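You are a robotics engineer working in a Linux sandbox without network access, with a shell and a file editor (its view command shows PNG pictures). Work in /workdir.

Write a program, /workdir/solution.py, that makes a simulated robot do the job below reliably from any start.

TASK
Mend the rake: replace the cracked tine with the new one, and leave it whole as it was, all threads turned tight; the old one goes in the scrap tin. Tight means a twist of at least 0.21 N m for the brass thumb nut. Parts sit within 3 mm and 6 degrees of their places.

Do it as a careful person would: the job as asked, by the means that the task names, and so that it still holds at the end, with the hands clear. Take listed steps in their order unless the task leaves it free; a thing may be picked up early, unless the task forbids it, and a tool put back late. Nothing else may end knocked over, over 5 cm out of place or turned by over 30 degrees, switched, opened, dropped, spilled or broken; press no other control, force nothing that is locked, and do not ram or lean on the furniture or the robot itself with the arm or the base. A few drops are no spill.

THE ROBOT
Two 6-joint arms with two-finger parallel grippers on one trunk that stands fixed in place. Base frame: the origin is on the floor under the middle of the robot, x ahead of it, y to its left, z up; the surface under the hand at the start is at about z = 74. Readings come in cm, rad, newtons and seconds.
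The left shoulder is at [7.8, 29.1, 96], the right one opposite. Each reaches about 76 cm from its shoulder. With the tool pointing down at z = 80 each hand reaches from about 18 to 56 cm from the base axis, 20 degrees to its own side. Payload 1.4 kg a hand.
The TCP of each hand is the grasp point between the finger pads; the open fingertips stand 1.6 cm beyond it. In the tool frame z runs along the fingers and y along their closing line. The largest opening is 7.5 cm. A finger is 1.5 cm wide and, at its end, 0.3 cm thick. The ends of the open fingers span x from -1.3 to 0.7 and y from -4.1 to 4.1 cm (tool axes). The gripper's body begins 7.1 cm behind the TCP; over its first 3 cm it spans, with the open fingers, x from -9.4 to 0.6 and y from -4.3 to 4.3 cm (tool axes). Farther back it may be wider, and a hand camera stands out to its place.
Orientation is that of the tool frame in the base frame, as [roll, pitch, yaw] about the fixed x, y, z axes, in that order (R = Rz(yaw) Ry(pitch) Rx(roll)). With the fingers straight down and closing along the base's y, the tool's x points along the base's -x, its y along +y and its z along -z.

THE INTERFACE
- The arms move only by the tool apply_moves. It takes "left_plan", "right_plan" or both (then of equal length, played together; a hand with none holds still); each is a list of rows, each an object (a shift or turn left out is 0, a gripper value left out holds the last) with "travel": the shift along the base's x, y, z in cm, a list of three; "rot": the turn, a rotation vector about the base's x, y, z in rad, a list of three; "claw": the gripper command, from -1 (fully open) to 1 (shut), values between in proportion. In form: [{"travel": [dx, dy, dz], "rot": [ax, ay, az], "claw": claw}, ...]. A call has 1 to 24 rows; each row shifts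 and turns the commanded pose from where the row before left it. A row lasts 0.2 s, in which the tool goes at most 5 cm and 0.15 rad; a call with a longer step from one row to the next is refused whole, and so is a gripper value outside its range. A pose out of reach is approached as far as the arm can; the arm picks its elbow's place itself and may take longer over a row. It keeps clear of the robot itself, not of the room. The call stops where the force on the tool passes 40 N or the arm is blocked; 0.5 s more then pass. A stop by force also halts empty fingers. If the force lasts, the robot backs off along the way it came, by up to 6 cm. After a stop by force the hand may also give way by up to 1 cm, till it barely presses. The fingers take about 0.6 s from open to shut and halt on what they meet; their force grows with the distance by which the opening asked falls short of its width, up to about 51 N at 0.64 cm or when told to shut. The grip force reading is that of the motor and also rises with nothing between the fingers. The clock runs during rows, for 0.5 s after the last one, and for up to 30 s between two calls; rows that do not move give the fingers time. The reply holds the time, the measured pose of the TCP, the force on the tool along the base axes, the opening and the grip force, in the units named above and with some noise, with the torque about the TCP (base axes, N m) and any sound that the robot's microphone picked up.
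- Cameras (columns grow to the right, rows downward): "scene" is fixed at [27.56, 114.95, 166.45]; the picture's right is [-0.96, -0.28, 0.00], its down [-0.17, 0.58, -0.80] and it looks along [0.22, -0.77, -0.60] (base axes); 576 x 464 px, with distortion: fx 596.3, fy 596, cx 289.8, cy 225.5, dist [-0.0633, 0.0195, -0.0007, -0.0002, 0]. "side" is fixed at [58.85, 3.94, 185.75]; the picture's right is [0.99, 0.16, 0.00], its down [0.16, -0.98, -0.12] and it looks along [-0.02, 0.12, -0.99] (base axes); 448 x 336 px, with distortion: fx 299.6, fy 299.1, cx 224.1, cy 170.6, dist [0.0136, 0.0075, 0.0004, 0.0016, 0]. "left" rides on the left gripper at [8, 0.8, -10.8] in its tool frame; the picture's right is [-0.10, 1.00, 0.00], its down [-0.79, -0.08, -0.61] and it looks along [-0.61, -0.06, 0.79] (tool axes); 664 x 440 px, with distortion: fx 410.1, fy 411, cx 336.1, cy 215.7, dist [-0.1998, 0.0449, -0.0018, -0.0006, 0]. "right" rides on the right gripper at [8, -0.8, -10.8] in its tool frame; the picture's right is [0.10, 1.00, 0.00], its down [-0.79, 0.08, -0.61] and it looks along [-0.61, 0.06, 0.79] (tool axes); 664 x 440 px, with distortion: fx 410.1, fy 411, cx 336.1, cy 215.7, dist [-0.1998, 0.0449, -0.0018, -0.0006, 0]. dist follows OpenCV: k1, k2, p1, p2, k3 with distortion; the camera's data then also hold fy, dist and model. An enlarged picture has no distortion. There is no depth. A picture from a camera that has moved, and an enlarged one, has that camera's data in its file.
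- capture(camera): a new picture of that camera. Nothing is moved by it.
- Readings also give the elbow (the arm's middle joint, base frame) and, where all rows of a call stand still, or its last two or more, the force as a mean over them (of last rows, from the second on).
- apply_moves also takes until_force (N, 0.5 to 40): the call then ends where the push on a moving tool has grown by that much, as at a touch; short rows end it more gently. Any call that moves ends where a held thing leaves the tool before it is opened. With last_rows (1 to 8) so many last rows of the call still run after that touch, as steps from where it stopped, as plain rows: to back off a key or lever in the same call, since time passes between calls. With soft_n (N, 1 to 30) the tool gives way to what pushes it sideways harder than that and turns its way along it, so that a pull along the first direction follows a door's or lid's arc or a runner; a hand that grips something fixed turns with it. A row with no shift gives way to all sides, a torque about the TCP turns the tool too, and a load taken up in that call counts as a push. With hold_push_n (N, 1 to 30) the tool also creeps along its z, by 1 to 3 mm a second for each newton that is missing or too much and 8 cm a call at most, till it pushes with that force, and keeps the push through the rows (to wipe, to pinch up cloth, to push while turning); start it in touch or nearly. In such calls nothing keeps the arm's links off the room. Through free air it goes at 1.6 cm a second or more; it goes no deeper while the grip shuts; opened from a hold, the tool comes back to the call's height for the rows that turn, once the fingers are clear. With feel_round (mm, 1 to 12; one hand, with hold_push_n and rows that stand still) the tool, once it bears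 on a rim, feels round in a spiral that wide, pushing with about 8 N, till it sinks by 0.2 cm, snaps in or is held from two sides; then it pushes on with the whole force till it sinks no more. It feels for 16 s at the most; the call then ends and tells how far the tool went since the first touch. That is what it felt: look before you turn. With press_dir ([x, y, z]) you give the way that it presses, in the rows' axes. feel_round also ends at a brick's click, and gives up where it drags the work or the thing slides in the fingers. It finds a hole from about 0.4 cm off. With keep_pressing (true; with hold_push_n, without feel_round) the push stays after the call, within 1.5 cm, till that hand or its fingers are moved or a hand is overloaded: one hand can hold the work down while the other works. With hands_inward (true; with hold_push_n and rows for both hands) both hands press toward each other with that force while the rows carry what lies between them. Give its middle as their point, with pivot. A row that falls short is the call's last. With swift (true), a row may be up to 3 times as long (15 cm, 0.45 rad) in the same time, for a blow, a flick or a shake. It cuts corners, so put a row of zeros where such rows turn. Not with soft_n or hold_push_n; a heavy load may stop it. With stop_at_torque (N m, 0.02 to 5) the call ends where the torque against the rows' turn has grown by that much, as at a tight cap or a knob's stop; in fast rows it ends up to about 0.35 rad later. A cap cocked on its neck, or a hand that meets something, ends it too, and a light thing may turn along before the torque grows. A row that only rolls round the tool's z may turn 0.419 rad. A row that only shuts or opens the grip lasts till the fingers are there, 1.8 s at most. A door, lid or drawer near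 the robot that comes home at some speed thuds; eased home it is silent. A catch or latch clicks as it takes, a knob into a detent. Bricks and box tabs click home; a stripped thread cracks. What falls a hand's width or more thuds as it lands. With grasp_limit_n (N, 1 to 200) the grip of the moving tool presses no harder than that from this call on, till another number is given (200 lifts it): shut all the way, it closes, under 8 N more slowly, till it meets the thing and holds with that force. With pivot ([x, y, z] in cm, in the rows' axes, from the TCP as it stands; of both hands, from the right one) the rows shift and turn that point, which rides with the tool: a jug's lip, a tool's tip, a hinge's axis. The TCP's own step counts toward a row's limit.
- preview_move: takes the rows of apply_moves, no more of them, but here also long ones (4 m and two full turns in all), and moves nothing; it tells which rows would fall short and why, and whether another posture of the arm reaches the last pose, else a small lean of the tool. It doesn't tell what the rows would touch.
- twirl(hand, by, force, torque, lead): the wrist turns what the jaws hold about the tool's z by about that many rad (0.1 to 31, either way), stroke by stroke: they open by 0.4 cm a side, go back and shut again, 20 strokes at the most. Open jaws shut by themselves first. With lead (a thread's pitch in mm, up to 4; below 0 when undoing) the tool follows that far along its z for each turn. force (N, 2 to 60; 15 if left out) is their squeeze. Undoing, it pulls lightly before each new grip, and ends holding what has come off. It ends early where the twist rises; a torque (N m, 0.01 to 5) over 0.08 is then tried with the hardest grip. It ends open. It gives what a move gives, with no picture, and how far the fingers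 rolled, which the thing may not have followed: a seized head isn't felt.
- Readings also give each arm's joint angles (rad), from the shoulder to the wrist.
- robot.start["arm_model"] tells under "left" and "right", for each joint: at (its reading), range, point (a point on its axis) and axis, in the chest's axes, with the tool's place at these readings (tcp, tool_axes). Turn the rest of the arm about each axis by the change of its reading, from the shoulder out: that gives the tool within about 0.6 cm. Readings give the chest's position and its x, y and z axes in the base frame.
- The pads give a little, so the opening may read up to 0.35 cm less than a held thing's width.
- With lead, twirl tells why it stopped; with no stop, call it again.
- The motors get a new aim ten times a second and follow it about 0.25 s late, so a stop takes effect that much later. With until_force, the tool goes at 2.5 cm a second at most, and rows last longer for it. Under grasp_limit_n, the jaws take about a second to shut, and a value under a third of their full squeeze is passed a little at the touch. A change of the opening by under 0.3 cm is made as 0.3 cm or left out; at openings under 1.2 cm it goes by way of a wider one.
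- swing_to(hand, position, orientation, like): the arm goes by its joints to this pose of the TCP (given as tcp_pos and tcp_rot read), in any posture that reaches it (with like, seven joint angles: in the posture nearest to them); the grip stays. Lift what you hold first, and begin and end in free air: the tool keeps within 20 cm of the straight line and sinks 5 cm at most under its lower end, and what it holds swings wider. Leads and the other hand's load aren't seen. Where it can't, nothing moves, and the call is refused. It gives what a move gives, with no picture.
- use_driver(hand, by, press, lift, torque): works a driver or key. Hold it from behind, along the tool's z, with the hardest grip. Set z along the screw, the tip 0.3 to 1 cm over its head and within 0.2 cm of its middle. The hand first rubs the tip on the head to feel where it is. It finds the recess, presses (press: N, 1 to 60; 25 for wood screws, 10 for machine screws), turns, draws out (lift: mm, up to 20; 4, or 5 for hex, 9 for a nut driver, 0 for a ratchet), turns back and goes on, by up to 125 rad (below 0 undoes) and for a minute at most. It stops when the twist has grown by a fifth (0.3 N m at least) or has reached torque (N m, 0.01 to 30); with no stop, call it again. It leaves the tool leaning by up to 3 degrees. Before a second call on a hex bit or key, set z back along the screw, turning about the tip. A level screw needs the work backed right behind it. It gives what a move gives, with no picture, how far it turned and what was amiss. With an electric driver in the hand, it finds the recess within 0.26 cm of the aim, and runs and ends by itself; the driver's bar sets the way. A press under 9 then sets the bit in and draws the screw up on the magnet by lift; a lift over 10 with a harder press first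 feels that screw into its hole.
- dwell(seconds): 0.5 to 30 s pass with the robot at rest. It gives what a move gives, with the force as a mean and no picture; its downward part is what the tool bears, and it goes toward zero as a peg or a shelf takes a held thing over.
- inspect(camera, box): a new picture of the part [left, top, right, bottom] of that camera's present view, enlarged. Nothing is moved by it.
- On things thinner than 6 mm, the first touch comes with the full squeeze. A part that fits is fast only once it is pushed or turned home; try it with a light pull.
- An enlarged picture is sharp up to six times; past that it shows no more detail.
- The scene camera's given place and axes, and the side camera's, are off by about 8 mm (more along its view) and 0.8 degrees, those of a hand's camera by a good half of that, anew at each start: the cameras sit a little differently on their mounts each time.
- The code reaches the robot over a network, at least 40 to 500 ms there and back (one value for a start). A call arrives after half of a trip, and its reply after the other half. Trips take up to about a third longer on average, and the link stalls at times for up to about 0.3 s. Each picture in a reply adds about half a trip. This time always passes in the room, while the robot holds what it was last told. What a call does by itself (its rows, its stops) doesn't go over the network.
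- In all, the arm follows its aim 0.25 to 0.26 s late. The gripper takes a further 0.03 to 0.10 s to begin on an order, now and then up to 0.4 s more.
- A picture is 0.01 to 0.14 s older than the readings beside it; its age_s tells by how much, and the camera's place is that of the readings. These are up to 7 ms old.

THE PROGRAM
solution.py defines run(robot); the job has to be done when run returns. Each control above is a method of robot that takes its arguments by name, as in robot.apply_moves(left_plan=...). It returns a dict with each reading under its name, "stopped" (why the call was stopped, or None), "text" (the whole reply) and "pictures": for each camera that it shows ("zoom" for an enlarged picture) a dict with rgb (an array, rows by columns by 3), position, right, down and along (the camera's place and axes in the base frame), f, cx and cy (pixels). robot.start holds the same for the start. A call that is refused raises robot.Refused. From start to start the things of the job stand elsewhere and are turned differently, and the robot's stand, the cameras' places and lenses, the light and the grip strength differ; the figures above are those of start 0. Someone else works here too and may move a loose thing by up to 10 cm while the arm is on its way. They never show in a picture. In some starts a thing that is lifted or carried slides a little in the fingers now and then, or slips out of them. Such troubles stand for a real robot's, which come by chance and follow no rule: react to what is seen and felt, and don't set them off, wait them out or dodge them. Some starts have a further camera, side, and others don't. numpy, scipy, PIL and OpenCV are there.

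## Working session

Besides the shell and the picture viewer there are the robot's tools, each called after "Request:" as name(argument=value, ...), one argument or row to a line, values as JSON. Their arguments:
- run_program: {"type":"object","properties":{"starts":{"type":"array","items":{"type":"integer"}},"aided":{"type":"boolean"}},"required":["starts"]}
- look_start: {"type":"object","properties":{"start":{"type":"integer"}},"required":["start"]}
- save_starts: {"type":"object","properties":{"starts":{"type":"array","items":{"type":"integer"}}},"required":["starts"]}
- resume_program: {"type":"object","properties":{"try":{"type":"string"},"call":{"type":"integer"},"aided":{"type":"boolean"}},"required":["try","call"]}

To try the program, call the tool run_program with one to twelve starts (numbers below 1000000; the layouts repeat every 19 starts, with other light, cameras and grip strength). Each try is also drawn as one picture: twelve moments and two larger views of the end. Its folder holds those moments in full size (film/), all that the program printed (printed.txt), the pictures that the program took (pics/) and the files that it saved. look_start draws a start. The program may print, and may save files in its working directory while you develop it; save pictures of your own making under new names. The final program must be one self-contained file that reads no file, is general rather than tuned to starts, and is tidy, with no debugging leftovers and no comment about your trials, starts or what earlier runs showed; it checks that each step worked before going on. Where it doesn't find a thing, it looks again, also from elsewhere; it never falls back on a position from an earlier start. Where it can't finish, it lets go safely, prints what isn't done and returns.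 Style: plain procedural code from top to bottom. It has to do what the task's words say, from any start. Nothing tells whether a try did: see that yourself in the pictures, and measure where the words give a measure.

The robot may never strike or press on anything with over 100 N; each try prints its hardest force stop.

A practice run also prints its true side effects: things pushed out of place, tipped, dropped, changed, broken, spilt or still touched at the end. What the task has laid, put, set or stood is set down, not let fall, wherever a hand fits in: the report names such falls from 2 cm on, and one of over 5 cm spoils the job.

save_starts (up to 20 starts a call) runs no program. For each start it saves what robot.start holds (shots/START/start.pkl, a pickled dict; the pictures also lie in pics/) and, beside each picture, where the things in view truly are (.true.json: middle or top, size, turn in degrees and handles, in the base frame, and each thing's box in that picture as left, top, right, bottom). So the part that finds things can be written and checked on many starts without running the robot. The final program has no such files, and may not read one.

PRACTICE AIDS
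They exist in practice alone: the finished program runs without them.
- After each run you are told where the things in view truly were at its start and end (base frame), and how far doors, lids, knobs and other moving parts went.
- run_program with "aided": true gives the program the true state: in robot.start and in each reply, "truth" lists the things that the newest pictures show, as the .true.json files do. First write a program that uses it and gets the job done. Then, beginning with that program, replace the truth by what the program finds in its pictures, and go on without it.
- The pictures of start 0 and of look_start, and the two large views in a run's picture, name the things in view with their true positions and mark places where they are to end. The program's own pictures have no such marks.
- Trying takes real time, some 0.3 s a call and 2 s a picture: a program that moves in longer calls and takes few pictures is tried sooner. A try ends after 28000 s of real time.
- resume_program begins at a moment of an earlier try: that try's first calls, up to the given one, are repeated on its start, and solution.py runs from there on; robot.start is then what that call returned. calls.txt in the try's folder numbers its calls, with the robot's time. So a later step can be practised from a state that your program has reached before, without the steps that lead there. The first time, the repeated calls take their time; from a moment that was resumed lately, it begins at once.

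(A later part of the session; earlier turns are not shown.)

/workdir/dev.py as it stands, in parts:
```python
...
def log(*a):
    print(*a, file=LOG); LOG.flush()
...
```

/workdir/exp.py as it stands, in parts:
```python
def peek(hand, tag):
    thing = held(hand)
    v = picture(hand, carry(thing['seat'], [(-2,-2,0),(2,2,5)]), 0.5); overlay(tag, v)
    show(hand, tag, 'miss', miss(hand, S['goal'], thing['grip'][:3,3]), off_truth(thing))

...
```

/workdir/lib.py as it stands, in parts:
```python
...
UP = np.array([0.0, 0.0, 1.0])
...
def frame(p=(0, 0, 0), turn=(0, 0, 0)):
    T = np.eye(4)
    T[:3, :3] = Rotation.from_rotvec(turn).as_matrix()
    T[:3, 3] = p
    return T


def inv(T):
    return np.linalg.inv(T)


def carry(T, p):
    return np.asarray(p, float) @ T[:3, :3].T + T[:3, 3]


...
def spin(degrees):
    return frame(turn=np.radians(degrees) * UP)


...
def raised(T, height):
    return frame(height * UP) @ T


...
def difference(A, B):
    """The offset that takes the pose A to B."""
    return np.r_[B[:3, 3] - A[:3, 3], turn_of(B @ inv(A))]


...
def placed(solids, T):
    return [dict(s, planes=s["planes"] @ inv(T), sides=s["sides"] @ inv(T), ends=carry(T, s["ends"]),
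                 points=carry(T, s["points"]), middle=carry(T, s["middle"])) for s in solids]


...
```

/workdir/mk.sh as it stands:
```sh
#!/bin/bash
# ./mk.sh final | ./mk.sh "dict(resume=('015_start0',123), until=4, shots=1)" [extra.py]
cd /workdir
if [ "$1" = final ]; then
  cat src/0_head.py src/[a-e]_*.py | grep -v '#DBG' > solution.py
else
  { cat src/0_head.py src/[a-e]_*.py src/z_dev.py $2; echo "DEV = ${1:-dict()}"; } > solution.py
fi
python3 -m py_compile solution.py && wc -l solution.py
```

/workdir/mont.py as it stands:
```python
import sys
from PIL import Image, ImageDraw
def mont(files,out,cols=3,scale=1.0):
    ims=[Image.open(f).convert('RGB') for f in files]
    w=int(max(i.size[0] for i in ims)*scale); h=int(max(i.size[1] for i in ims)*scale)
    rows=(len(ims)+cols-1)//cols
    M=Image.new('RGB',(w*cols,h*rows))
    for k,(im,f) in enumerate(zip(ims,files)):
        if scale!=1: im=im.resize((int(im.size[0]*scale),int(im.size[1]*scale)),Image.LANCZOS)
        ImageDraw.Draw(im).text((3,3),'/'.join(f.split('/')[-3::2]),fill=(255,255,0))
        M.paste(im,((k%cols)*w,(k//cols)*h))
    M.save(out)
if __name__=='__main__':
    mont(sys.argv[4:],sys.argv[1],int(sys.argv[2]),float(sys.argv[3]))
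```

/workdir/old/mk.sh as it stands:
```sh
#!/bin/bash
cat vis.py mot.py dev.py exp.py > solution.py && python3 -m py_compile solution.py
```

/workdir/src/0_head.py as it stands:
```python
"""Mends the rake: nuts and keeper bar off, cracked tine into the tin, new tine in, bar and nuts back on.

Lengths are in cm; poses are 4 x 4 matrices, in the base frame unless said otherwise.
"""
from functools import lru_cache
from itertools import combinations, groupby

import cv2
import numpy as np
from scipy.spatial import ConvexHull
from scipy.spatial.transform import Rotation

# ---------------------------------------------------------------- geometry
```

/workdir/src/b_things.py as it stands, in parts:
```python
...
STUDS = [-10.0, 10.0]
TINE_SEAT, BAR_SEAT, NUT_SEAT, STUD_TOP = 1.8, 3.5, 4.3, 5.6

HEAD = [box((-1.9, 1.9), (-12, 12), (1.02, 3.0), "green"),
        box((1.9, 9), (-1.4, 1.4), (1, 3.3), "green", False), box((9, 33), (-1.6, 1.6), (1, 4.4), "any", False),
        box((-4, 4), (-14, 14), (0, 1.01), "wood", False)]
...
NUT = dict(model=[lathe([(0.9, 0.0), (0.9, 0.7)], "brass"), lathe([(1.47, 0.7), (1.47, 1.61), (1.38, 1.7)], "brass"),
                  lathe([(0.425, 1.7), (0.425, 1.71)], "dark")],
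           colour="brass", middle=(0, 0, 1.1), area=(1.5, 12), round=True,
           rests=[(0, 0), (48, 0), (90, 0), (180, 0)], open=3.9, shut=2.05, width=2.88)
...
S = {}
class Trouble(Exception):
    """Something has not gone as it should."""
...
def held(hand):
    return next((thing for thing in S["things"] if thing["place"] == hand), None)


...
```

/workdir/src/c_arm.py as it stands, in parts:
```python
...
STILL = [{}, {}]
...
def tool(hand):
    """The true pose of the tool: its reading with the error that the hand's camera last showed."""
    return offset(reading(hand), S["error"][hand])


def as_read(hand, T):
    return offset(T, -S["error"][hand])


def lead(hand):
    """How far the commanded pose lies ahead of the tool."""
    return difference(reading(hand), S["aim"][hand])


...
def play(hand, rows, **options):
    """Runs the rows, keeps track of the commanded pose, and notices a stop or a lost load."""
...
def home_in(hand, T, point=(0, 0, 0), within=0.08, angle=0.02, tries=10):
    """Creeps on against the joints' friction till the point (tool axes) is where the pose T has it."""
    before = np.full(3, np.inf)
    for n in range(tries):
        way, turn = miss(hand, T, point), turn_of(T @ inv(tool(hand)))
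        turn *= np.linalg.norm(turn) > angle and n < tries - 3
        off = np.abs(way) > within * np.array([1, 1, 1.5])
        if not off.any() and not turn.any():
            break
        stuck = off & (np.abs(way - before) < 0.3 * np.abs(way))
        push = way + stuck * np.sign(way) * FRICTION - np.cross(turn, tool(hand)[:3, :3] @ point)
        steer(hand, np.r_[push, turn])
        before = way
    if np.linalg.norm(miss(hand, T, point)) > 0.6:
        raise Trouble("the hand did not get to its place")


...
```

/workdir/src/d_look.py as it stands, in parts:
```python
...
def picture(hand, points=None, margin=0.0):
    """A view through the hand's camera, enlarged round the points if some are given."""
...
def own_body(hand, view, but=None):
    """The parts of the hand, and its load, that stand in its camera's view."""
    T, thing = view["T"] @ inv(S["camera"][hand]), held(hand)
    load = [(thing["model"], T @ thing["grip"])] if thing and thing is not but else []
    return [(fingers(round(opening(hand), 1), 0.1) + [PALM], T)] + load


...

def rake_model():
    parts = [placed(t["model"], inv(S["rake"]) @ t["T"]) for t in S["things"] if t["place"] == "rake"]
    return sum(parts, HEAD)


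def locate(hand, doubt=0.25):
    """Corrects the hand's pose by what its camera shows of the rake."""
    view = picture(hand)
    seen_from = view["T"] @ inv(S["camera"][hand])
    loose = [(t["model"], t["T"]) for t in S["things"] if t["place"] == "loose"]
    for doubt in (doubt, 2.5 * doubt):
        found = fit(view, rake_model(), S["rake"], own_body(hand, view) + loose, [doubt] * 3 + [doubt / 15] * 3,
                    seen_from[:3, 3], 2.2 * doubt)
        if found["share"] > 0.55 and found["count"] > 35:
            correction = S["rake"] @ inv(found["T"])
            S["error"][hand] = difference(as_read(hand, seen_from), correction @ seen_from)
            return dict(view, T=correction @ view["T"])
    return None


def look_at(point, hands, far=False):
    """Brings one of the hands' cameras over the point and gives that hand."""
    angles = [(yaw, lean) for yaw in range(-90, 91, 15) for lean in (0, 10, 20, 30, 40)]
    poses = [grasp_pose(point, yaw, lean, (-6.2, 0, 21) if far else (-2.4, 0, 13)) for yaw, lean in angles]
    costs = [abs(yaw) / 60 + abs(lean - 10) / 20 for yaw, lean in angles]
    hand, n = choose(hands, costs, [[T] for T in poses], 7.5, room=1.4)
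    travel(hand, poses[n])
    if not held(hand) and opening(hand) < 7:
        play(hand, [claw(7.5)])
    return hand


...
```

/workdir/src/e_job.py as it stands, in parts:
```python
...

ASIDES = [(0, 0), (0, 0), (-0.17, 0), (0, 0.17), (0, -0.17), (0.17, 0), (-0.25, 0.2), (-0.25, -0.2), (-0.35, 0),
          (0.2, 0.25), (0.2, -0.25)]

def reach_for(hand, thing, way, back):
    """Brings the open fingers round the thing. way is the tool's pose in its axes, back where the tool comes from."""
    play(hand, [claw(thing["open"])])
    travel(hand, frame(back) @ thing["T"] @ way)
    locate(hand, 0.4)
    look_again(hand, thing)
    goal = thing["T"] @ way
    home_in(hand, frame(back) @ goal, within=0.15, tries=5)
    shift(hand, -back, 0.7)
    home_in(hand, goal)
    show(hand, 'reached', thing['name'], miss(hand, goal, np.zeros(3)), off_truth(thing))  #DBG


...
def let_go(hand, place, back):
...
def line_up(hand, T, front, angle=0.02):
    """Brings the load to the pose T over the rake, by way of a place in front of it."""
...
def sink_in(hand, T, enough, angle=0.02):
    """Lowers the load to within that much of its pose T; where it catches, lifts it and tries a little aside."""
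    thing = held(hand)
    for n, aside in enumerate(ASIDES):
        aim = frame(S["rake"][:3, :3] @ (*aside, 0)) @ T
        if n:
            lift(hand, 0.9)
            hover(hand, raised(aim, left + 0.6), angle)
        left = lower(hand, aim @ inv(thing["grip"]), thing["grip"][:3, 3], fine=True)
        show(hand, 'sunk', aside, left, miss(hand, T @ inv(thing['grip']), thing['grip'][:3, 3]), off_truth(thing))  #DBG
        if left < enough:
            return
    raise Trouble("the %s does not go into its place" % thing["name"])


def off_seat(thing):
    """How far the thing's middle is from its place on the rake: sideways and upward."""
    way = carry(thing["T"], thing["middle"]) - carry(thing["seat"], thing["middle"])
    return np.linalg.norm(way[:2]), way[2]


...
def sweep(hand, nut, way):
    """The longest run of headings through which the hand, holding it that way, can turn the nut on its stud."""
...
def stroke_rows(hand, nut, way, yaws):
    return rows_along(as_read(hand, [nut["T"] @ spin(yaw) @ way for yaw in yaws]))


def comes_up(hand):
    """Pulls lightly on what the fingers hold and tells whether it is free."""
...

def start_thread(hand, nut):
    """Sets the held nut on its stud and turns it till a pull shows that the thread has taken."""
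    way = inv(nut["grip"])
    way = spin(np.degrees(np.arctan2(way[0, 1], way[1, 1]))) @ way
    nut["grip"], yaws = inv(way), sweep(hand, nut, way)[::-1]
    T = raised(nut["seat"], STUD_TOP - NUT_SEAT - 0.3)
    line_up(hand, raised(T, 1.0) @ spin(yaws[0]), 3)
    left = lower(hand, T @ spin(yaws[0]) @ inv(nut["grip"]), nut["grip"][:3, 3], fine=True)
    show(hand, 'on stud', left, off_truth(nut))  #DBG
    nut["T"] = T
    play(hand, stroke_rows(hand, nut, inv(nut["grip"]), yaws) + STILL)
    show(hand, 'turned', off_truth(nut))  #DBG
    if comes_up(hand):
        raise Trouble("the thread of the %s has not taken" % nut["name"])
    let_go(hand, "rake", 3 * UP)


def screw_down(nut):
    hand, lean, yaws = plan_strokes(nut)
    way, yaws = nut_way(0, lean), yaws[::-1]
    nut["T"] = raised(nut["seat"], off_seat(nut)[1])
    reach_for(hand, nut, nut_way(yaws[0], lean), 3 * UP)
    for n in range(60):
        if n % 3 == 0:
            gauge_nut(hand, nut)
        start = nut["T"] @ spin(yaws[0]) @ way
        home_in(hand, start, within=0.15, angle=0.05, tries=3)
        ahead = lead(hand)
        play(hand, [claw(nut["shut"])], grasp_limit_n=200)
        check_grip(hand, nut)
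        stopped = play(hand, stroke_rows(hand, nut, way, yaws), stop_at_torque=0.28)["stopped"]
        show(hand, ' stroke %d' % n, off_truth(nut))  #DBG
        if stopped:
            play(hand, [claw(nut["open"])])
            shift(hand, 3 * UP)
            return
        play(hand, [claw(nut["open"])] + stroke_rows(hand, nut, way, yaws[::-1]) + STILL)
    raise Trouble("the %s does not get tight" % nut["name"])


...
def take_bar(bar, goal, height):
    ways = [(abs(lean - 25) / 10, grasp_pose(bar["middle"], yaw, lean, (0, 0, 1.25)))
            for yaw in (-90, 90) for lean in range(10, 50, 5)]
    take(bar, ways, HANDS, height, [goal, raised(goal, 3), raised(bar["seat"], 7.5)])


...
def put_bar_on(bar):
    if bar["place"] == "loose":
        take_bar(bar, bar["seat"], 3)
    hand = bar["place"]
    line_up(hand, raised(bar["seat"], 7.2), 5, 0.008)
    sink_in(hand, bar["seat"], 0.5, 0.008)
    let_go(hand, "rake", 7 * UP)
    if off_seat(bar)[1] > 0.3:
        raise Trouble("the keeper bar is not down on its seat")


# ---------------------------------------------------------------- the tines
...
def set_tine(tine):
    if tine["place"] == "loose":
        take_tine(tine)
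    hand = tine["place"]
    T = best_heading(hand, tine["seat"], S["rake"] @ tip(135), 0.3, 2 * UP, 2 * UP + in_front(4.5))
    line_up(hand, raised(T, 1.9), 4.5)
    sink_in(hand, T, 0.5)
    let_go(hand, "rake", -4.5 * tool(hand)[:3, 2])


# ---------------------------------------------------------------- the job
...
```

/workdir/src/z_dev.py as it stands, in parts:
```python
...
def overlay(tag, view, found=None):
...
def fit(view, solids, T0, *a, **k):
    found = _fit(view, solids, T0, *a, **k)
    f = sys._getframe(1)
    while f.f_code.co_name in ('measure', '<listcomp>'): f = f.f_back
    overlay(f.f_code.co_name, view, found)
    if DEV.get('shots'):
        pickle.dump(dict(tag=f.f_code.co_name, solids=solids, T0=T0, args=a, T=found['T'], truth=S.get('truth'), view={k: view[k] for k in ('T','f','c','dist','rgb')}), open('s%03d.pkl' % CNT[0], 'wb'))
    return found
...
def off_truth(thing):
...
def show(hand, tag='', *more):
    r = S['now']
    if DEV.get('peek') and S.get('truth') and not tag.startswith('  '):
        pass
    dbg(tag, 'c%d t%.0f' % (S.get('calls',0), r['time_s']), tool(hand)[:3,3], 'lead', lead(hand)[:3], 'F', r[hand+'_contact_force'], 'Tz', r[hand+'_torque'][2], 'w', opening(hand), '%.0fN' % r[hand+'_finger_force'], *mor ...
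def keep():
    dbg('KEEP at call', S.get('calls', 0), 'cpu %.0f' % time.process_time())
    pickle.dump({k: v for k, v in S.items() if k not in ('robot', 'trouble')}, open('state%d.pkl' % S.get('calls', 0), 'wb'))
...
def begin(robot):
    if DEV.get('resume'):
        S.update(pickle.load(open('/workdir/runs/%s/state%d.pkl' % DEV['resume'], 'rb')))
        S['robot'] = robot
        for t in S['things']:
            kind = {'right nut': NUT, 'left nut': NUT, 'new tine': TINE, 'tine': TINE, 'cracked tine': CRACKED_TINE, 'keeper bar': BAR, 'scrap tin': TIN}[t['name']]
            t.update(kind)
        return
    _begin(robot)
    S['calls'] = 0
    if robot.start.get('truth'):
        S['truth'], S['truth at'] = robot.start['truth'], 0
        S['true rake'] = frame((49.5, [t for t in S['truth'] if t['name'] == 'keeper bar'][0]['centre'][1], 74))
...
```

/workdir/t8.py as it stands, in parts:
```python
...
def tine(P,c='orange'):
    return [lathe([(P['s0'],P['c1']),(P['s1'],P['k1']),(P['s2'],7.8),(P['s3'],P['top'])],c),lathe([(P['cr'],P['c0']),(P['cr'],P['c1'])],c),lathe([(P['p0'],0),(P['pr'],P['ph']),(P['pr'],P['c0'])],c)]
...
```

```bash
cd /workdir && sed 's/{true.*} *$//; s/ Tz [-0-9.]* w [0-9.]* [0-9]*N//' runs/019_start1/log.txt | cut -c1-170 | sed -n 8,120p; grep "hover\|let go\|letting" runs/019_start1/log.txt | sed 's/ c[0-9].*{/ {/'
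```

```text
  lift c436 t908 [38.39 -10.15 81.76] lead [0.23 0.06 0.36] F (-0.10 -1.20 -0.60) [-0.03 -0.01 1.26] [-0.14 0.18 -0.05] 
  lift c437 t909 [38.42 -10.11 82.28] lead [0.23 0.05 0.31] F (-0.20 -0.60 -1.50) [0.04 0.04 0.32] [-0.04 -0.02 -0.04] 
      [3 locate] share 0.95 n 352 x [-0.04 0.09 0.06] [0.37 -0.35 -0.04]
      [4 look_at_load] share 0.95 n 72 x [-0.13 -0.00 0.09] [-0.31 -0.71 0.01]
hover c440 t914 [44.39 1.96 83.09] lead [0.00 0.14 -0.13] F (-1.30 -1.70 0.30) (True True) 
      [5 locate] share 0.98 n 416 x [0.19 -0.29 0.03] [-0.05 0.01 -0.17]
      [6 look_at_load] share 0.95 n 67 x [0.19 0.00 -0.11] [0.01 -0.21 -0.01]
hover c449 t923 [48.91 2.76 83.12] lead [0.07 -0.05 -0.21] F (-2.30 -1.40 0.00) (True True) 
    lower c458 t934 [48.85 2.19 82.31] lead [0.13 0.01 -0.13] F (-1.70 -1.20 1.10) 0.60 0.31 -0.51 [-0.06 0.00 -1.48]
    lower c459 t936 [48.94 2.30 82.00] lead [0.00 -0.10 -0.31] F (-0.50 0.00 0.70) 0.49 0.31 0 [-0.17 -0.13 -1.17]
    lower c460 t937 [48.89 2.28 81.79] lead [-0.07 -0.17 -0.35] F (0.50 0.70 1.30) 0.25 0.21 0 [-0.10 -0.10 -0.96]
    lower c461 t938 [48.89 2.22 81.63] lead [-0.14 -0.18 -0.44] F (0.20 0.90 1.40) 0.25 0.16 0 [-0.12 -0.05 -0.80]
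    lower c462 t939 [48.84 2.24 81.41] lead [-0.17 -0.24 -0.47] F (-2.00 -0.90 0.70) 0.25 0.22 0 [-0.07 -0.06 -0.58]
    lower c463 t940 [48.86 2.21 81.26] lead [-0.24 -0.25 -0.57] F (0.40 0.40 0.70) 0.25 0.15 0 [-0.08 -0.04 -0.43]
    lower c464 t942 [48.87 2.22 81.06] lead [-0.31 -0.29 -0.62] F (-0.80 -1.40 0.60) 0.25 0.20 0 [-0.07 -0.03 -0.23]
    lower c465 t943 [48.86 2.23 80.86] lead [-0.35 -0.32 -0.67] F (-0.20 0.70 0.20) 0.25 0.20 0 [-0.06 -0.04 -0.03]
    lower c466 t944 [48.87 2.25 80.73] lead [-0.40 -0.37 -0.79] F (0.30 -0.10 1.60) 0.25 0.13 0.12 [-0.07 -0.06 0.10]
    lower c467 t945 [48.94 2.25 80.74] lead [-0.52 -0.41 -1.05] F (0.60 0.90 2.80) 0.25 -0.01 0.38 [-0.17 -0.07 0.09]
    lower c468 t946 [48.96 2.24 80.70] lead [-0.52 -0.40 -1.41] F (-1.80 -1.60 3.30) 0.40 0.04 0.74 [-0.18 -0.06 0.13]
sunk c468 t946 [48.96 2.24 80.70] lead [-0.52 -0.40 -1.41] F (-1.80 -1.60 3.30) (0 0) -0.13 [-0.18 -0.06 0.13] 
letting go c469 t947 [48.94 2.31 80.79] lead [0.02 -0.07 -0.09] F (2.20 2.10 1.20) 
      [7 look_again] share 0.97 n 109 x [-0.22 0.12 0.05] [-0.29 0.13 -0.52]
let go c472 t950 [45.92 2.22 83.65] lead [-0.11 -0.01 0.26] F (2.70 3.20 -1.20) 
===== put the keeper bar back
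KEEP at call 472 cpu 2
take keeper bar left ([35.08 15.49 75.47] yaw -89.69 lean 24.91)
      [8 locate] share 0.94 n 102 x [0.03 -0.18 -0.18] [-0.06 -0.80 -0.80]
      [9 look_again] share 0.15 n 23 x [-0.37 -0.01 0.04] [0.03 -0.00 0.48]
TROUBLE the keeper bar is not where it was
KEEP at call 478 cpu 3
      [10 locate] share 0.84 n 102 x [-0.12 0.13 0.04] [0.48 0.80 0.74]
      [11 recognise] share 0.93 n 243 x [-0.30 -0.29 -0.08] [-0.04 0.61 0.64]
      [12 recognise] share 0.92 n 242 x [-0.30 -0.29 -0.08] [-0.06 0.60 -4.36]
      [13 recognise] share 0.93 n 243 x [-0.30 -0.29 -0.08] [-0.01 0.60 5.63]
      [14 recognise] share 0.93 n 243 x [-0.30 -0.29 -0.08] [-0.08 0.60 -9.36]
take keeper bar left ([29.28 14.86 75.45] yaw -89.36 lean 25.03)
      [15 locate] share 0.94 n 54 x [-0.11 -0.10 0.07] [-0.23 -0.31 -0.11]
      [16 look_again] share 0.94 n 152 x [0.03 -0.04 0.04] [-0.18 -0.24 0.14]
reached c495 t994 [29.37 14.79 75.58] lead [-0.62 0.02 -1.43] F (-3.10 4.80 20.60) keeper bar [-0.06 0.03 -0.10] 
  lift c497 t996 [29.57 14.77 75.66] lead [-0.50 0.04 -0.51] F (-2.30 1.20 5.40) [0.00 0.00 3.00] [0.00 0.00 0.00] 
  lift c498 t997 [29.03 15.03 75.86] lead [0.04 -0.24 0.29] F (1.40 0.20 -2.60) [0.00 -0.02 2.92] [-0.00 -0.00 0.06] 
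  lift c499 t999 [29.04 15.02 76.70] lead [0.46 -0.45 0.45] F (-0.10 -0.20 -2.10) [0.54 -0.28 2.72] [-0.64 -1.34 -0.01] 
  lift c500 t1000 [29.53 14.68 77.70] lead [0.39 -0.33 0.45] F (-0.30 0.90 -2.00) [0.53 -0.27 1.88] [-0.65 -1.26 0.45] 
  lift c501 t1001 [29.50 14.68 78.67] lead [0.45 -0.27 0.48] F (0.30 0.70 -2.90) [0.04 0.07 0.88] [-0.22 -0.49 0.50] 
      [17 locate] share 0.68 n 119 x [0.03 -0.06 0.11] [-0.19 0.02 -0.20]
      [18 look_at_load] share 0.94 n 165 x [-0.07 -0.21 -0.12] [-0.10 -0.12 0.00]
hover c505 t1008 [44.25 5.67 86.33] lead [0.22 -0.18 0.37] F (-1.60 1.70 -1.20) (True True) 
      [19 locate] share 0.00 n 0 x [0.00 0.00 0.00] [0.00 0.00 0.00]
      [20 locate] share 0.00 n 0 x [0.00 0.00 0.00] [0.00 0.00 0.00]
      [21 look_at_load] share 0.95 n 168 x [-0.03 -0.04 0.03] [0.06 -0.17 0.06]
hover c510 t1012 [49.60 5.68 86.78] lead [0.31 -0.20 0.44] F (-5.90 1.60 -1.80) (False True) 
    lower c512 t1015 [49.74 5.68 85.71] lead [0.19 -0.16 0.24] F (0.70 -0.70 -0.10) 0.90 0.70 0 [-0.13 0.03 -6.50]
    lower c513 t1016 [49.60 5.74 85.32] lead [0.24 -0.20 0.38] F (0.80 -1.00 -0.30) 0.25 0.39 0 [0.02 -0.04 -6.11]
    lower c514 t1018 [49.65 5.65 85.26] lead [0.21 -0.14 0.19] F (0.30 0.20 -1.00) 0.25 0.06 0.19 [-0.04 0.05 -6.05]
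    lower c515 t1019 [49.63 5.68 84.96] lead [0.20 -0.13 0.24] F (-0.20 0.00 -1.00) 0.25 0.30 0 [-0.02 0.02 -5.75]
    lower c516 t1020 [49.59 5.69 84.74] lead [0.23 -0.13 0.21] F (0.70 -0.20 -1.40) 0.25 0.22 0 [0.02 0.01 -5.52]
    lower c517 t1021 [49.63 5.69 84.55] lead [0.21 -0.12 0.15] F (0.30 -0.40 -0.90) 0.25 0.19 0 [-0.02 0.02 -5.34]
    lower c518 t1022 [49.56 5.72 84.32] lead [0.27 -0.14 0.13] F (0.40 0.60 -0.20) 0.25 0.23 0 [0.05 -0.01 -5.11]
    lower c519 t1024 [49.59 5.66 83.93] lead [0.28 -0.09 0.27] F (0.30 -0.10 -1.30) 0.25 0.39 0 [0.02 0.05 -4.72]
    lower c520 t1025 [49.66 5.70 83.82] lead [0.22 -0.10 0.13] F (1.00 -0.90 -1.20) 0.25 0.11 0.14 [-0.05 0.01 -4.61]
    lower c521 t1026 [49.62 5.71 83.45] lead [0.22 -0.11 0.25] F (0.00 0.30 -1.00) 0.25 0.37 0 [-0.01 -0.00 -4.24]
    lower c522 t1027 [49.58 5.73 83.23] lead [0.25 -0.13 0.22] F (0.20 0.50 0.00) 0.25 0.22 0 [0.03 -0.02 -4.02]
    lower c523 t1028 [49.56 5.75 82.87] lead [0.29 -0.17 0.33] F (-1.70 0.30 -1.20) 0.25 0.36 0 [0.06 -0.05 -3.66]
    lower c524 t1029 [49.61 5.74 82.73] lead [0.28 -0.19 0.22] F (-1.30 0.80 -0.60) 0.25 0.14 0.11 [0.01 -0.04 -3.52]
    lower c525 t1031 [49.66 5.67 82.28] lead [0.23 -0.15 0.42] F (1.60 0.20 0.20) 0.25 0.45 0 [-0.05 0.03 -3.07]
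    lower c526 t1032 [49.65 5.69 82.12] lead [0.21 -0.15 0.33] F (1.30 0.20 -0.40) 0.25 0.16 0 [-0.04 0.02 -2.91]
    lower c527 t1033 [49.64 5.70 81.91] lead [0.19 -0.15 0.29] F (1.50 -0.50 -1.20) 0.25 0.21 0 [-0.03 0.01 -2.70]
    lower c528 t1034 [49.63 5.73 81.77] lead [0.18 -0.18 0.18] F (1.70 -0.40 -0.80) 0.25 0.14 0.11 [-0.02 -0.02 -2.56]
    lower c529 t1035 [49.62 5.71 81.57] lead [0.18 -0.17 0.13] F (0.10 0.10 -0.50) 0.25 0.20 0 [-0.01 -0.00 -2.36]
    lower c530 t1036 [49.62 5.72 81.28] lead [0.17 -0.18 0.17] F (-1.30 0.30 -0.60) 0.25 0.29 0 [-0.01 -0.01 -2.07]
    lower c531 t1038 [49.63 5.69 81.11] lead [0.15 -0.16 0.09] F (-0.40 1.00 -0.40) 0.25 0.17 0 [-0.02 0.02 -1.90]
    lower c532 t1039 [49.63 5.68 80.88] lead [0.14 -0.14 0.07] F (0.60 -1.00 -0.50) 0.25 0.23 0 [-0.02 0.03 -1.67]
    lower c533 t1040 [49.63 5.69 80.58] lead [0.12 -0.13 0.12] F (-1.20 0.30 -0.90) 0.25 0.30 0 [-0.03 0.02 -1.37]
    lower c534 t1041 [49.64 5.71 80.23] lead [0.09 -0.14 0.22] F (-2.20 1.30 -0.10) 0.25 0.35 0 [-0.02 -0.01 -1.02]
    lower c535 t1042 [49.66 5.70 80.15] lead [0.05 -0.13 0.05] F (0.10 0.60 -1.00) 0.25 0.08 0.17 [-0.04 0.00 -0.94]
    lower c536 t1044 [49.63 5.73 79.86] lead [0.05 -0.16 0.09] F (0.70 -1.00 -0.60) 0.25 0.29 0 [-0.01 -0.03 -0.65]
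    lower c537 t1045 [49.62 5.64 79.54] lead [0.05 -0.09 0.16] F (1.00 -0.90 -0.70) 0.25 0.32 0 [-0.00 0.06 -0.33]
    lower c538 t1046 [49.62 5.70 79.38] lead [0.05 -0.11 0.07] F (0.20 -1.20 -0.50) 0.25 0.16 0 [-0.00 0.00 -0.17]
    lower c539 t1047 [49.65 5.71 79.19] lead [0.02 -0.12 0.01] F (-0.70 0.70 -0.90) 0.25 0.19 0 [-0.03 -0.01 0.02]
    lower c540 t1048 [49.66 5.71 79.17] lead [-0.01 -0.12 -0.22] F (0.80 -0.50 1.30) 0.25 0.02 0.23 [-0.04 -0.01 0.04]
    lower c541 t1049 [49.61 5.64 79.17] lead [0.04 -0.05 -0.62] F (1.50 -0.80 2.80) 0.40 -0.00 0.63 [-0.01 0.07 0.04]
sunk c541 t1049 [49.61 5.64 79.17] lead [0.04 -0.05 -0.62] F (1.50 -0.80 2.80) (0 0) -0.04 [-0.01 0.07 0.04] 
letting go c542 t1050 [49.55 5.56 79.24] lead [0.06 0.08 -0.07] F (7.10 -2.00 -0.20) 
      [22 look_again] share 0.95 n 52 x [0.14 0.23 0.05] [0.44 0.04 0.21]
let go c545 t1054 [49.49 5.77 85.63] lead [0.12 -0.13 0.54] F (-2.10 1.30 -1.60) 
KEEP at call 545 cpu 5
hover {true [45.0, 2.0, 82.1] yaw -107.0 tilt 1 err [-0.10 -0.02 0.07] tilt 1 age 0}
hover {true [49.5, 2.7, 82.2] yaw -107.0 tilt 1 err [0.11 0.05 -0.10] tilt 1 age 0}
letting go {true [49.5, 2.7, 82.2] yaw -107.0 tilt 1 err [0.13 -0.39 -2.44] tilt 1 age 20}
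let go {true [49.5, 2.2, 79.8] yaw -107.0 tilt 0 err [-0.08 0.23 0.01] tilt 0 age 0}
hover {true [44.1, 5.1, 85.0] yaw -90.0 tilt 0 err [0.06 -0.06 -0.02] tilt 1 age 0}
hover {true [49.3, 4.8, 85.5] yaw -90.0 tilt 1 err [0.20 0.18 -0.04] tilt 1 age 0}
letting go {true [49.3, 4.8, 85.5] yaw -90.0 tilt 1 err [0.14 0.05 -7.57] tilt 0 age 32}
let go {true [49.4, 4.9, 77.9] yaw -90.0 tilt 0 err [0.18 0.18 0.08] tilt 0 age 0}
```

```bash
cd /workdir
cat > ed.py <<'E'
def sub(p, a, b, new):
    p='/workdir/src/'+p; s=open(p).read(); i=s.index(a); j=s.index(b,i) if b else len(s)
    open(p,'w').write(s[:i]+new+s[j:])
def rep(p,a,b):
    p='/workdir/src/'+p; s=open(p).read(); assert a in s, a
    open(p,'w').write(s.replace(a,b))
E
cat > lg.sh <<'E'
#!/bin/bash
# ./lg.sh RUN [grep -v pattern] : compact log
sed 's/ yaw [-0-9.]* tilt/ tilt/; s/ age 0}/}/' /workdir/runs/$1*/log.txt | grep -v "${2:-    lower\|  lift\|stroke \|pull}" | cut -c1-${W:-200}
E
chmod +x lg.sh
python3 - <<'E'
from ed import *
rep('c_arm.py','''        off = np.abs(way) > within * np.array([1, 1, 1.5])
''','''        off = np.abs(way) > within * np.array([1, 1, 1.5])
        off[2] &= way[2] > 0 or lead(hand)[2] > -0.7
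''')
rep('c_arm.py','''        push = way + stuck''','''        push = way * (1, 1, off[2]) + stuck''')
rep('e_job.py','(0, 0, 1.25)))','(0, 0, 1.4)))')
rep('e_job.py','''    screw_down(nut)


# ---------------------------------------------------------------- the keeper bar''','''    keep()  #DBG
    screw_down(nut)


# ---------------------------------------------------------------- the keeper bar''')
E
./mk.sh "dict(resume=('019_start1',545), until=8, shots=1)"
```

```text
1464 solution.py
```

Request:
resume_program(
  try="019_start1",
  call=545,
  aided=true,
)

```text
start 1: the program ran to its end; ended at 1216 s after 95 calls; force stops 0; side effects: rake nut1 is still touched; picture: runs/020_start1/film.png
truly, at the start (base frame, cm): tine middle [49.5, 10.6, 79.8], turned -90.0 degrees; tine middle [49.5, 7.8, 79.8], turned -90.0 degrees; tine middle [49.5, 5.0, 79.8], turned -90.0 degrees; tine middle [38.9, -9.7, 78.8], turned -79.0 degrees; tine middle [49.5, -0.6, 79.8], turned -90.0 degrees; keeper bar middle [49.5, 5.0, 77.9], turned -90.0 degrees; brass thumb nut middle [49.5, 15.0, 79.1], turned -90.0 degrees; brass thumb nut middle [49.5, -5.0, 79.1], turned -90.0 degrees; cracked tine middle [49.5, 2.2, 79.8], turned -90.0 degrees; rake scrap top [58.5, -21.0, 74.4], turned -90.0 degrees; tine block middle [40.3, -17.1, 75.0], turned -79.0 degrees; scrap tin middle [58.5, -21.0, 75.5], turned -90.0 degrees; bar rest middle [48.5, 35.0, 74.7], turned -90.0 degrees
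truly, at the end (base frame, cm): tine middle [49.5, 10.6, 79.8], turned -88.0 degrees; tine middle [49.5, 7.8, 79.8], turned -89.0 degrees; tine middle [49.5, 5.0, 79.8], turned -89.0 degrees; tine middle [49.5, 2.2, 79.8], turned -106.0 degrees; tine middle [49.5, -0.6, 79.8], turned -90.0 degrees; keeper bar middle [49.4, 4.9, 77.9], turned -90.0 degrees; brass thumb nut middle [30.1, 37.6, 93.2], turned -82.0 degrees; brass thumb nut middle [40.8, -1.6, 74.8], turned -20.0 degrees; cracked tine middle [61.3, -20.3, 75.1], turned -170.0 degrees; rake scrap top [58.6, -21.1, 74.4], turned -90.0 degrees; bar rest middle [48.5, 35.0, 74.7], turned -90.0 degrees; tine block middle [40.3, -17.1, 75.0], turned -79.0 degrees; scrap tin middle [58.6, -21.1, 75.5], turned -90.0 degrees
Not done (the thread of the left nut has not taken): screw the left nut tight; screw the right nut tight.
```

```bash
cd /workdir && W=240 ./lg.sh 020 "  lift" | sed -n 1,60p
```

```text
===== screw the left nut tight
KEEP at call 545 cpu 0
strokes left 20 -105 7
take left nut left ([40.48 14.41 76.38] yaw 71.06 lean 20.40)
      [1 locate] share 0.75 n 126 x [0.04 0.42 -0.68] [0.45 -0.64 0.85]
      [2 look_again] share 0.96 n 201 x [0.10 -0.16 0.08] [-0.39 0.48 -2.08]
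reached c557 t1079 [40.54 14.26 76.37] lead [0.14 0.01 0.16] F (-0.10 0.80 -0.40) Tz -0.02 w 3.86 0N left nut [0.03 0.01 0.10] {true [40.8, 14.8, 74.8] tilt 0 err [0.00 0.04 0.35] tilt 0 age 6}
      [3 locate] share 0.61 n 158 x [0.29 0.17 0.21] [-0.57 -1.34 -1.91]
      [4 look_at_load] share 0.92 n 186 x [-0.13 0.02 0.02] [-0.03 -0.13 -0.79]
hover c565 t1091 [45.30 14.77 82.24] lead [0.31 -0.04 0.40] F (1.00 -0.70 -1.00) Tz 0.03 w 2.88 42N (True True) {true [45.7, 15.0, 80.8] tilt 0 err [0.02 -0.08 0.23] tilt 2}
      [5 locate] share 0.59 n 176 x [0.23 -0.10 0.11] [0.75 1.76 -0.03]
      [6 look_at_load] share 0.90 n 181 x [0.02 0.00 -0.02] [-0.01 -0.32 -0.82]
hover c569 t1094 [48.92 14.95 82.43] lead [0.20 0.01 0.09] F (-4.20 -0.20 -0.60) Tz 0.06 w 2.88 42N (True True) {true [49.6, 15.0, 81.1] tilt 2 err [-0.16 0.04 0.12] tilt 2}
    lower c572 t1099 [49.17 14.88 82.17] lead [0.08 0.04 -0.17] F (-0.50 -0.70 0.20) Tz 0.02 w 2.88 42N 0.40 0.31 0 [-0.16 0.03 -0.79]
    lower c573 t1100 [49.04 14.96 81.82] lead [0.10 -0.02 -0.07] F (-1.70 0.80 0.80) Tz -0.01 w 2.88 42N 0.25 0.35 0 [-0.01 -0.06 -0.44]
    lower c574 t1101 [49.02 14.87 81.75] lead [0.11 0.02 -0.25] F (-0.60 -0.30 1.70) Tz -0.05 w 2.88 42N 0.25 0.07 0.18 [0.01 0.02 -0.37]
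    lower c575 t1102 [49.03 14.90 81.73] lead [0.11 0.01 -0.48] F (-2.50 -0.30 2.40) Tz -0.04 w 2.88 42N 0.25 0.02 0.41 [0.00 -0.01 -0.35]
    lower c576 t1103 [49.03 14.89 81.71] lead [0.11 0.02 -0.86] F (-1.90 0.80 3.70) Tz 0.00 w 2.88 42N 0.40 0.02 0.79 [-0.00 0.00 -0.33]
on stud c576 t1103 [49.03 14.89 81.71] lead [0.11 0.02 -0.86] F (-1.90 0.80 3.70) Tz 0.00 w 2.88 42N 0.33 {true [49.6, 15.0, 81.1] tilt 2 err [-0.10 -0.00 -0.62] tilt 0 age 7}
turned c577 t1108 [49.80 15.03 81.75] lead [-0.11 0.44 -0.90] F (-0.60 -1.10 3.50) Tz 0.03 w 2.88 42N {true [49.6, 15.0, 81.1] tilt 2 err [0.14 -0.44 -0.57] tilt 1 age 8}
     pull 1.64
TROUBLE the thread of the left nut has not taken
KEEP at call 578 cpu 3
      [7 locate] share 0.62 n 170 x [-0.22 -0.08 -0.06] [-0.65 -1.11 -0.14]
      [8 look_at_load] share 0.91 n 185 x [-0.02 -0.00 0.03] [0.00 -0.04 -0.56]
hover c584 t1123 [46.07 15.08 82.63] lead [0.17 -0.12 0.42] F (1.80 0.60 -1.30) Tz -0.04 w 2.88 42N (True True) {true [46.5, 15.3, 81.2] tilt 2 err [-0.02 -0.09 0.22] tilt 2}
      [9 locate] share 0.61 n 185 x [0.21 0.10 0.03] [0.53 1.21 0.08]
      [10 look_at_load] share 0.89 n 178 x [0.01 0.00 -0.02] [-0.04 0.37 -0.49]
hover c588 t1126 [48.82 14.69 82.66] lead [0.18 -0.01 0.08] F (-6.40 1.60 -0.40) Tz 0.06 w 2.88 43N (True True) {true [49.5, 14.8, 81.3] tilt 1 err [-0.18 -0.02 0.16] tilt 2}
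    lower c591 t1131 [49.10 14.85 82.12] lead [0.17 0.11 -0.08] F (-0.20 0.20 -0.40) Tz 0.00 w 2.88 42N 0.40 0.17 -0.57 [-0.07 0.04 -0.76]
    lower c592 t1132 [49.04 14.89 81.77] lead [0.18 0.10 -0.13] F (-1.10 0.10 0.20) Tz 0.01 w 2.88 42N 0.40 0.35 0 [-0.01 0.00 -0.41]
    lower c593 t1133 [49.05 14.90 81.76] lead [0.16 0.09 -0.37] F (-1.10 0.00 2.10) Tz 0.03 w 2.88 42N 0.25 0.01 0.24 [-0.02 -0.01 -0.40]
    lower c594 t1134 [49.05 14.89 81.73] lead [0.16 0.10 -0.74] F (-3.40 -0.70 3.20) Tz 0.00 w 2.88 42N 0.40 0.03 0.61 [-0.02 0.01 -0.37]
on stud c594 t1134 [49.05 14.89 81.73] lead [0.16 0.10 -0.74] F (-3.40 -0.70 3.20) Tz 0.00 w 2.88 42N 0.37 {true [49.5, 14.8, 81.3] tilt 1 err [0.02 0.20 -0.78] tilt 0 age 6}
turned c595 t1138 [49.86 15.20 81.72] lead [-0.12 0.33 -0.73] F (-6.10 0.80 3.40) Tz 0.06 w 2.88 42N {true [49.5, 14.8, 81.3] tilt 1 err [0.31 -0.05 -0.78] tilt 1 age 7}
     pull 1.62
TROUBLE the thread of the left nut has not taken
KEEP at call 596 cpu 4
      [11 locate] share 0.61 n 170 x [-0.16 -0.16 -0.04] [-0.41 -1.24 -0.14]
      [12 look_at_load] share 0.92 n 183 x [-0.02 -0.02 -0.03] [0.02 -0.16 -0.60]
hover c602 t1154 [46.08 15.17 82.68] lead [0.12 -0.13 0.39] F (2.00 0.10 -0.90) Tz -0.06 w 2.88 42N (True True) {true [46.6, 15.3, 81.3] tilt 2 err [-0.12 -0.01 0.13] tilt 2}
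      [13 locate] share 0.60 n 185 x [0.17 0.12 0.05] [0.41 1.38 0.05]
      [14 look_at_load] share 0.90 n 180 x [0.03 -0.03 0.01] [0.08 0.14 -0.67]
hover c607 t1158 [48.94 14.72 82.65] lead [0.21 0.00 0.08] F (-3.00 0.50 -0.70) Tz 0.03 w 2.88 42N (True True) {true [49.6, 14.7, 81.3] tilt 1 err [-0.14 0.07 0.14] tilt 2}
    lower c609 t1162 [49.01 14.93 82.11] lead [0.24 0.04 -0.05] F (-1.40 0.00 -0.40) Tz 0.01 w 2.88 43N 0.40 0.30 0 [0.01 0.01 -0.74]
    lower c610 t1163 [49.13 14.95 81.91] lead [0.13 0.03 -0.10] F (0.20 -1.40 0.70) Tz 0.01 w 2.88 42N 0.25 0.20 0 [-0.12 -0.01 -0.54]
    lower c611 t1164 [49.11 14.94 81.76] lead [0.07 0.03 -0.20] F (0.60 -0.50 0.80) Tz -0.01 w 2.88 43N 0.25 0.15 0 [-0.10 0.00 -0.39]
    lower c612 t1165 [49.11 14.96 81.74] lead [-0.00 0.01 -0.43] F (-2.50 1.10 1.30) Tz 0.01 w 2.88 42N 0.25 0.02 0.23 [-0.09 -0.01 -0.37]
    lower c613 t1166 [49.11 14.95 81.72] lead [-0.00 0.02 -0.81] F (-1.70 0.50 3.30) Tz 0.02 w 2.88 42N 0.40 0.02 0.61 [-0.09 -0.00 -0.35]
on stud c613 t1166 [49.11 14.95 81.72] lead [-0.00 0.02 -0.81] F (-1.70 0.50 3.30) Tz 0.02 w 2.88 42N 0.35 {true [49.6, 14.7, 81.3] tilt 1 err [-0.01 0.31 -0.80] tilt 0 age 6}
turned c614 t1170 [49.78 15.16 81.75] lead [-0.08 0.30 -0.84] F (-3.00 0.40 2.80) Tz 0.03 w 2.88 42N {true [49.6, 14.7, 81.3] tilt 1 err [0.09 0.02 -0.77] tilt 1 age 7}
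     pull 1.70
TROUBLE the thread of the left nut has not taken
KEEP at call 615 cpu 5
      [15 locate] share 0.63 n 175 x [-0.18 -0.08 -0.04] [-0.42 -1.32 -0.04]
      [16 look_at_load] share 0.92 n 183 x [-0.02 0.06 0.04] [0.00 -0.07 -0.68]
hover c621 t1186 [46.05 15.04 82.68] lead [0.16 -0.03 0.42] F (1.90 -0.10 -0.30) Tz -0.04 w 2.88 42N (True True) {true [46.5, 15.2, 81.3] tilt 2 err [-0.04 -0.01 0.17] tilt 2}
      [17 locate] share 0.61 n 182 x [0.12 0.10 0.05] [0.48 1.33 0.09]
      [18 look_at_load] share 0.89 n 178 x [-0.03 0.00 -0.00] [-0.07 0.22 -0.52]
hover c628 t1193 [48.93 14.66 82.16] lead [0.20 0.04 0.16] F (-3.60 1.30 -0.90) Tz 0.04 w 2.88 42N (True True) {true [49.5, 14.7, 80.9] tilt 1 err [-0.11 0.08 0.08] tilt 2}
```

```bash
cd /workdir && python3 mont.py v/a.jpg 2 1 runs/020_start1/n003* runs/020_start1/n004* runs/020_start1/n005* runs/020_start1/n006* runs/020_start1/n001* runs/020_start1/n002*
```

```text
(no output)
```

View /workdir/v/a.jpg

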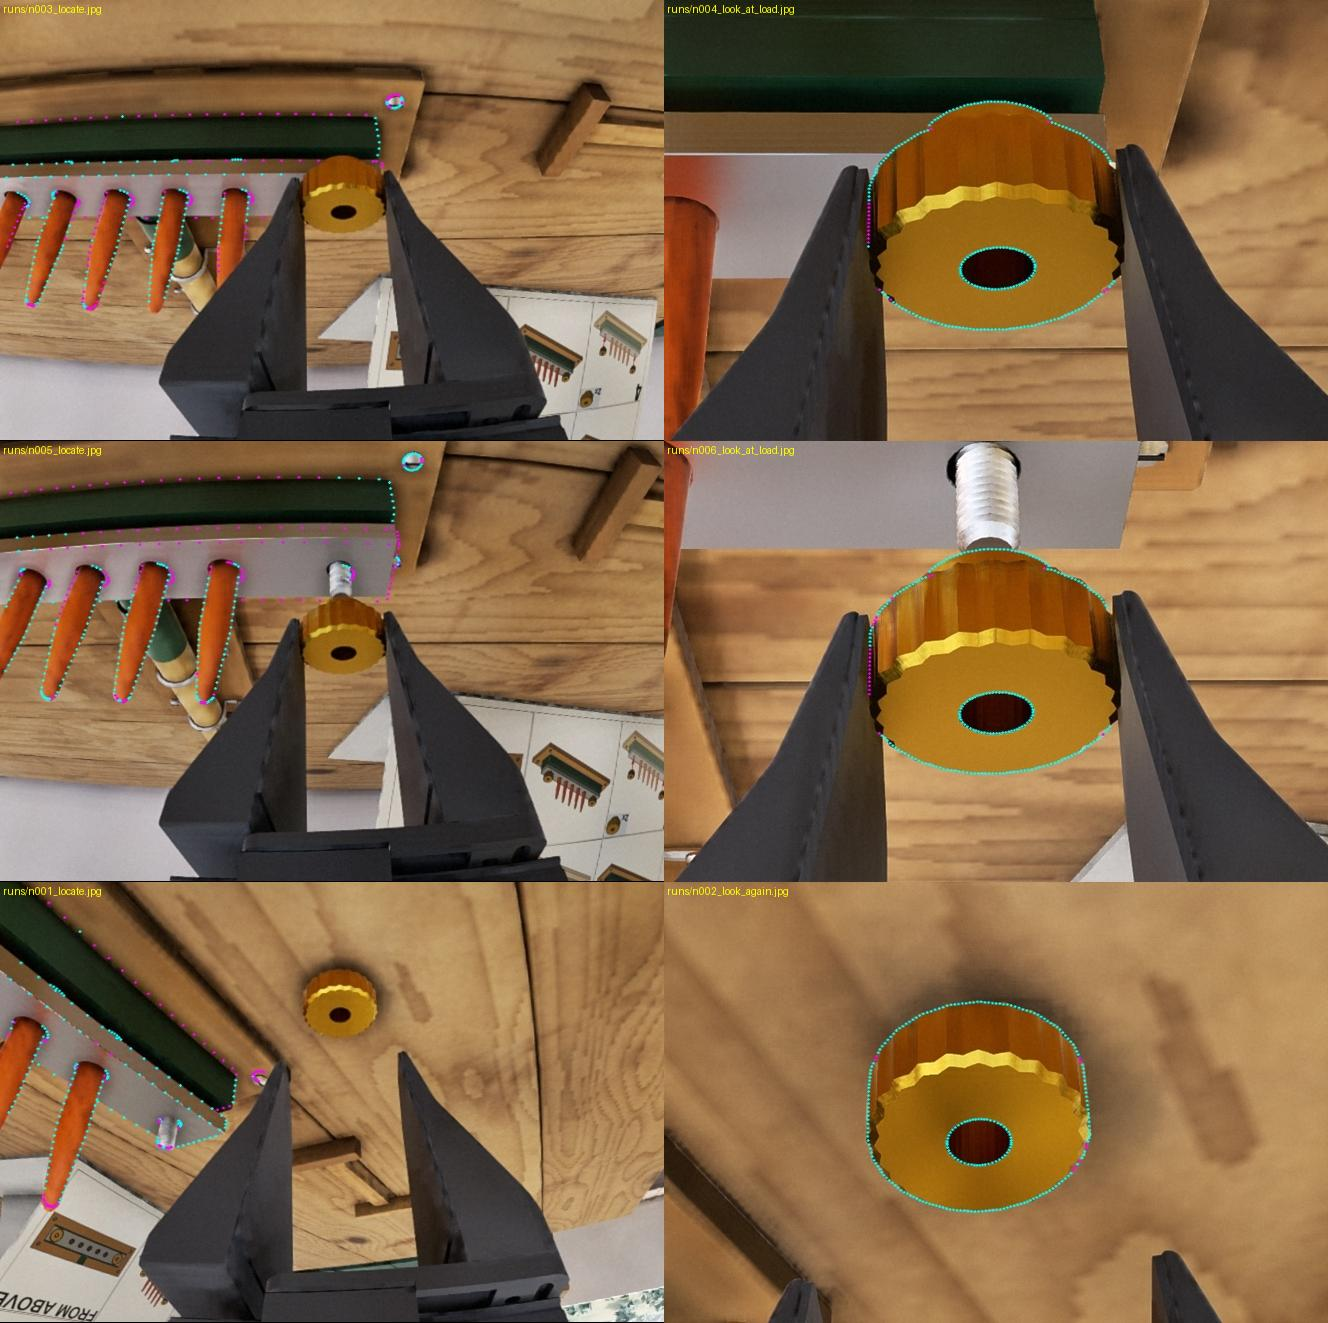

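```bash
cd /workdir && python3 - <<'E'
from ed import *
sub('d_look.py','def rake_model():','def look_at(','''def locate(hand, doubt=0.25):
    """Corrects the hand's pose by what its camera shows of the rake's head and of the tines in it."""
    view = picture(hand)
    seen_from = view["T"] @ inv(S["camera"][hand])
    model, others = HEAD, own_body(hand, view)
    for thing in S["things"]:
        if thing["place"] == "rake" and thing["colour"] == "orange":
            model = model + placed(thing["model"], inv(S["rake"]) @ thing["seat"])
        elif thing["place"] in ("rake", "loose"):
            others.append((thing["model"], thing["T"]))
    for doubt in (doubt, 2.5 * doubt):
        found = fit(view, model, S["rake"], others, [doubt] * 3 + [doubt / 15] * 3, seen_from[:3, 3], 2.2 * doubt)
        if found["share"] > 0.55 and found["count"] > 35:
            correction = S["rake"] @ inv(found["T"])
            S["error"][hand] = difference(as_read(hand, seen_from), correction @ seen_from)
            return dict(view, T=correction @ view["T"])
    return None


''')
rep('e_job.py','''        aim = frame(S["rake"][:3, :3] @ (*aside, 0)) @ T
''','''        across = tool(hand)[:3, 1]
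        aim = frame(aside[0] * np.cross(across, UP) + aside[1] * across) @ T
''')
sub('e_job.py','ASIDES =','def reach_for','''# Where to try next when a part catches on a rim: along the camera's line of sight, and across it.
ASIDES = [(0, 0), (-0.15, 0), (0.15, 0), (0, 0), (0, 0.15), (0, -0.15), (-0.3, 0), (0.3, 0), (-0.2, 0.2), (-0.2, -0.2),
          (0.2, 0.2), (0.2, -0.2)]


''')
sub('e_job.py','def start_thread(','def screw_down','''def start_thread(hand, nut):
    """Sets the held nut on its stud and turns it till a pull shows that the thread has taken."""
    way = inv(nut["grip"])
    way = spin(np.degrees(np.arctan2(way[0, 1], way[1, 1]))) @ way
    nut["grip"], yaws = inv(way), sweep(hand, nut, way)[::-1]
    T = raised(nut["seat"], THREAD)
    line_up(hand, raised(T, 1.3) @ spin(yaws[0]), 3)
    sink_in(hand, T @ spin(yaws[0]), 0.25)
    nut["T"] = T
    peek(hand, 'on stud')  #DBG
    play(hand, stroke_rows(hand, nut, inv(nut["grip"]), yaws) + STILL)
    peek(hand, 'turned')  #DBG
    if comes_up(hand):
        raise Trouble("the thread of the %s has not taken" % nut["name"])
    let_go(hand, "rake", 3 * UP)


''')
rep('b_things.py','TINE_SEAT, BAR_SEAT, NUT_SEAT, STUD_TOP = 1.8, 3.5, 4.3, 5.6\n','TINE_SEAT, BAR_SEAT, NUT_SEAT, STUD_TOP = 1.8, 3.5, 4.3, 5.6\nTHREAD = 0.8  # how far a nut travels on its stud\n')
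open('src/z_dev.py','a').write('''def peek(hand, tag, thing=None):
    thing = thing or held(hand)
    v = picture(hand, carry(tool(hand), [(-2,-2,-1),(2,2,3)]), 0.5); overlay(tag, v)
    show(hand, tag, off_truth(thing))
''')
rep('z_dev.py','''            t.update(kind)
''','''            t.update(kind)
            if t['place'] == 'rake' and kind is not NUT: t['T'] = t['seat']
''')
rep('e_job.py','''    if off_seat(bar)[1] > 0.3:
        raise Trouble("the keeper bar is not down on its seat")
''','''    if off_seat(bar)[1] > 0.3:
        raise Trouble("the keeper bar is not down on its seat")
    bar["T"] = bar["seat"]
''')
rep('e_job.py','''-4.5 * tool(hand)[:3, 2])
''','''-4.5 * tool(hand)[:3, 2])
    tine["T"] = tine["seat"]
''')
E
./mk.sh "dict(resume=('019_start1',545), until=8, shots=1)"
```

```text
1473 solution.py
```

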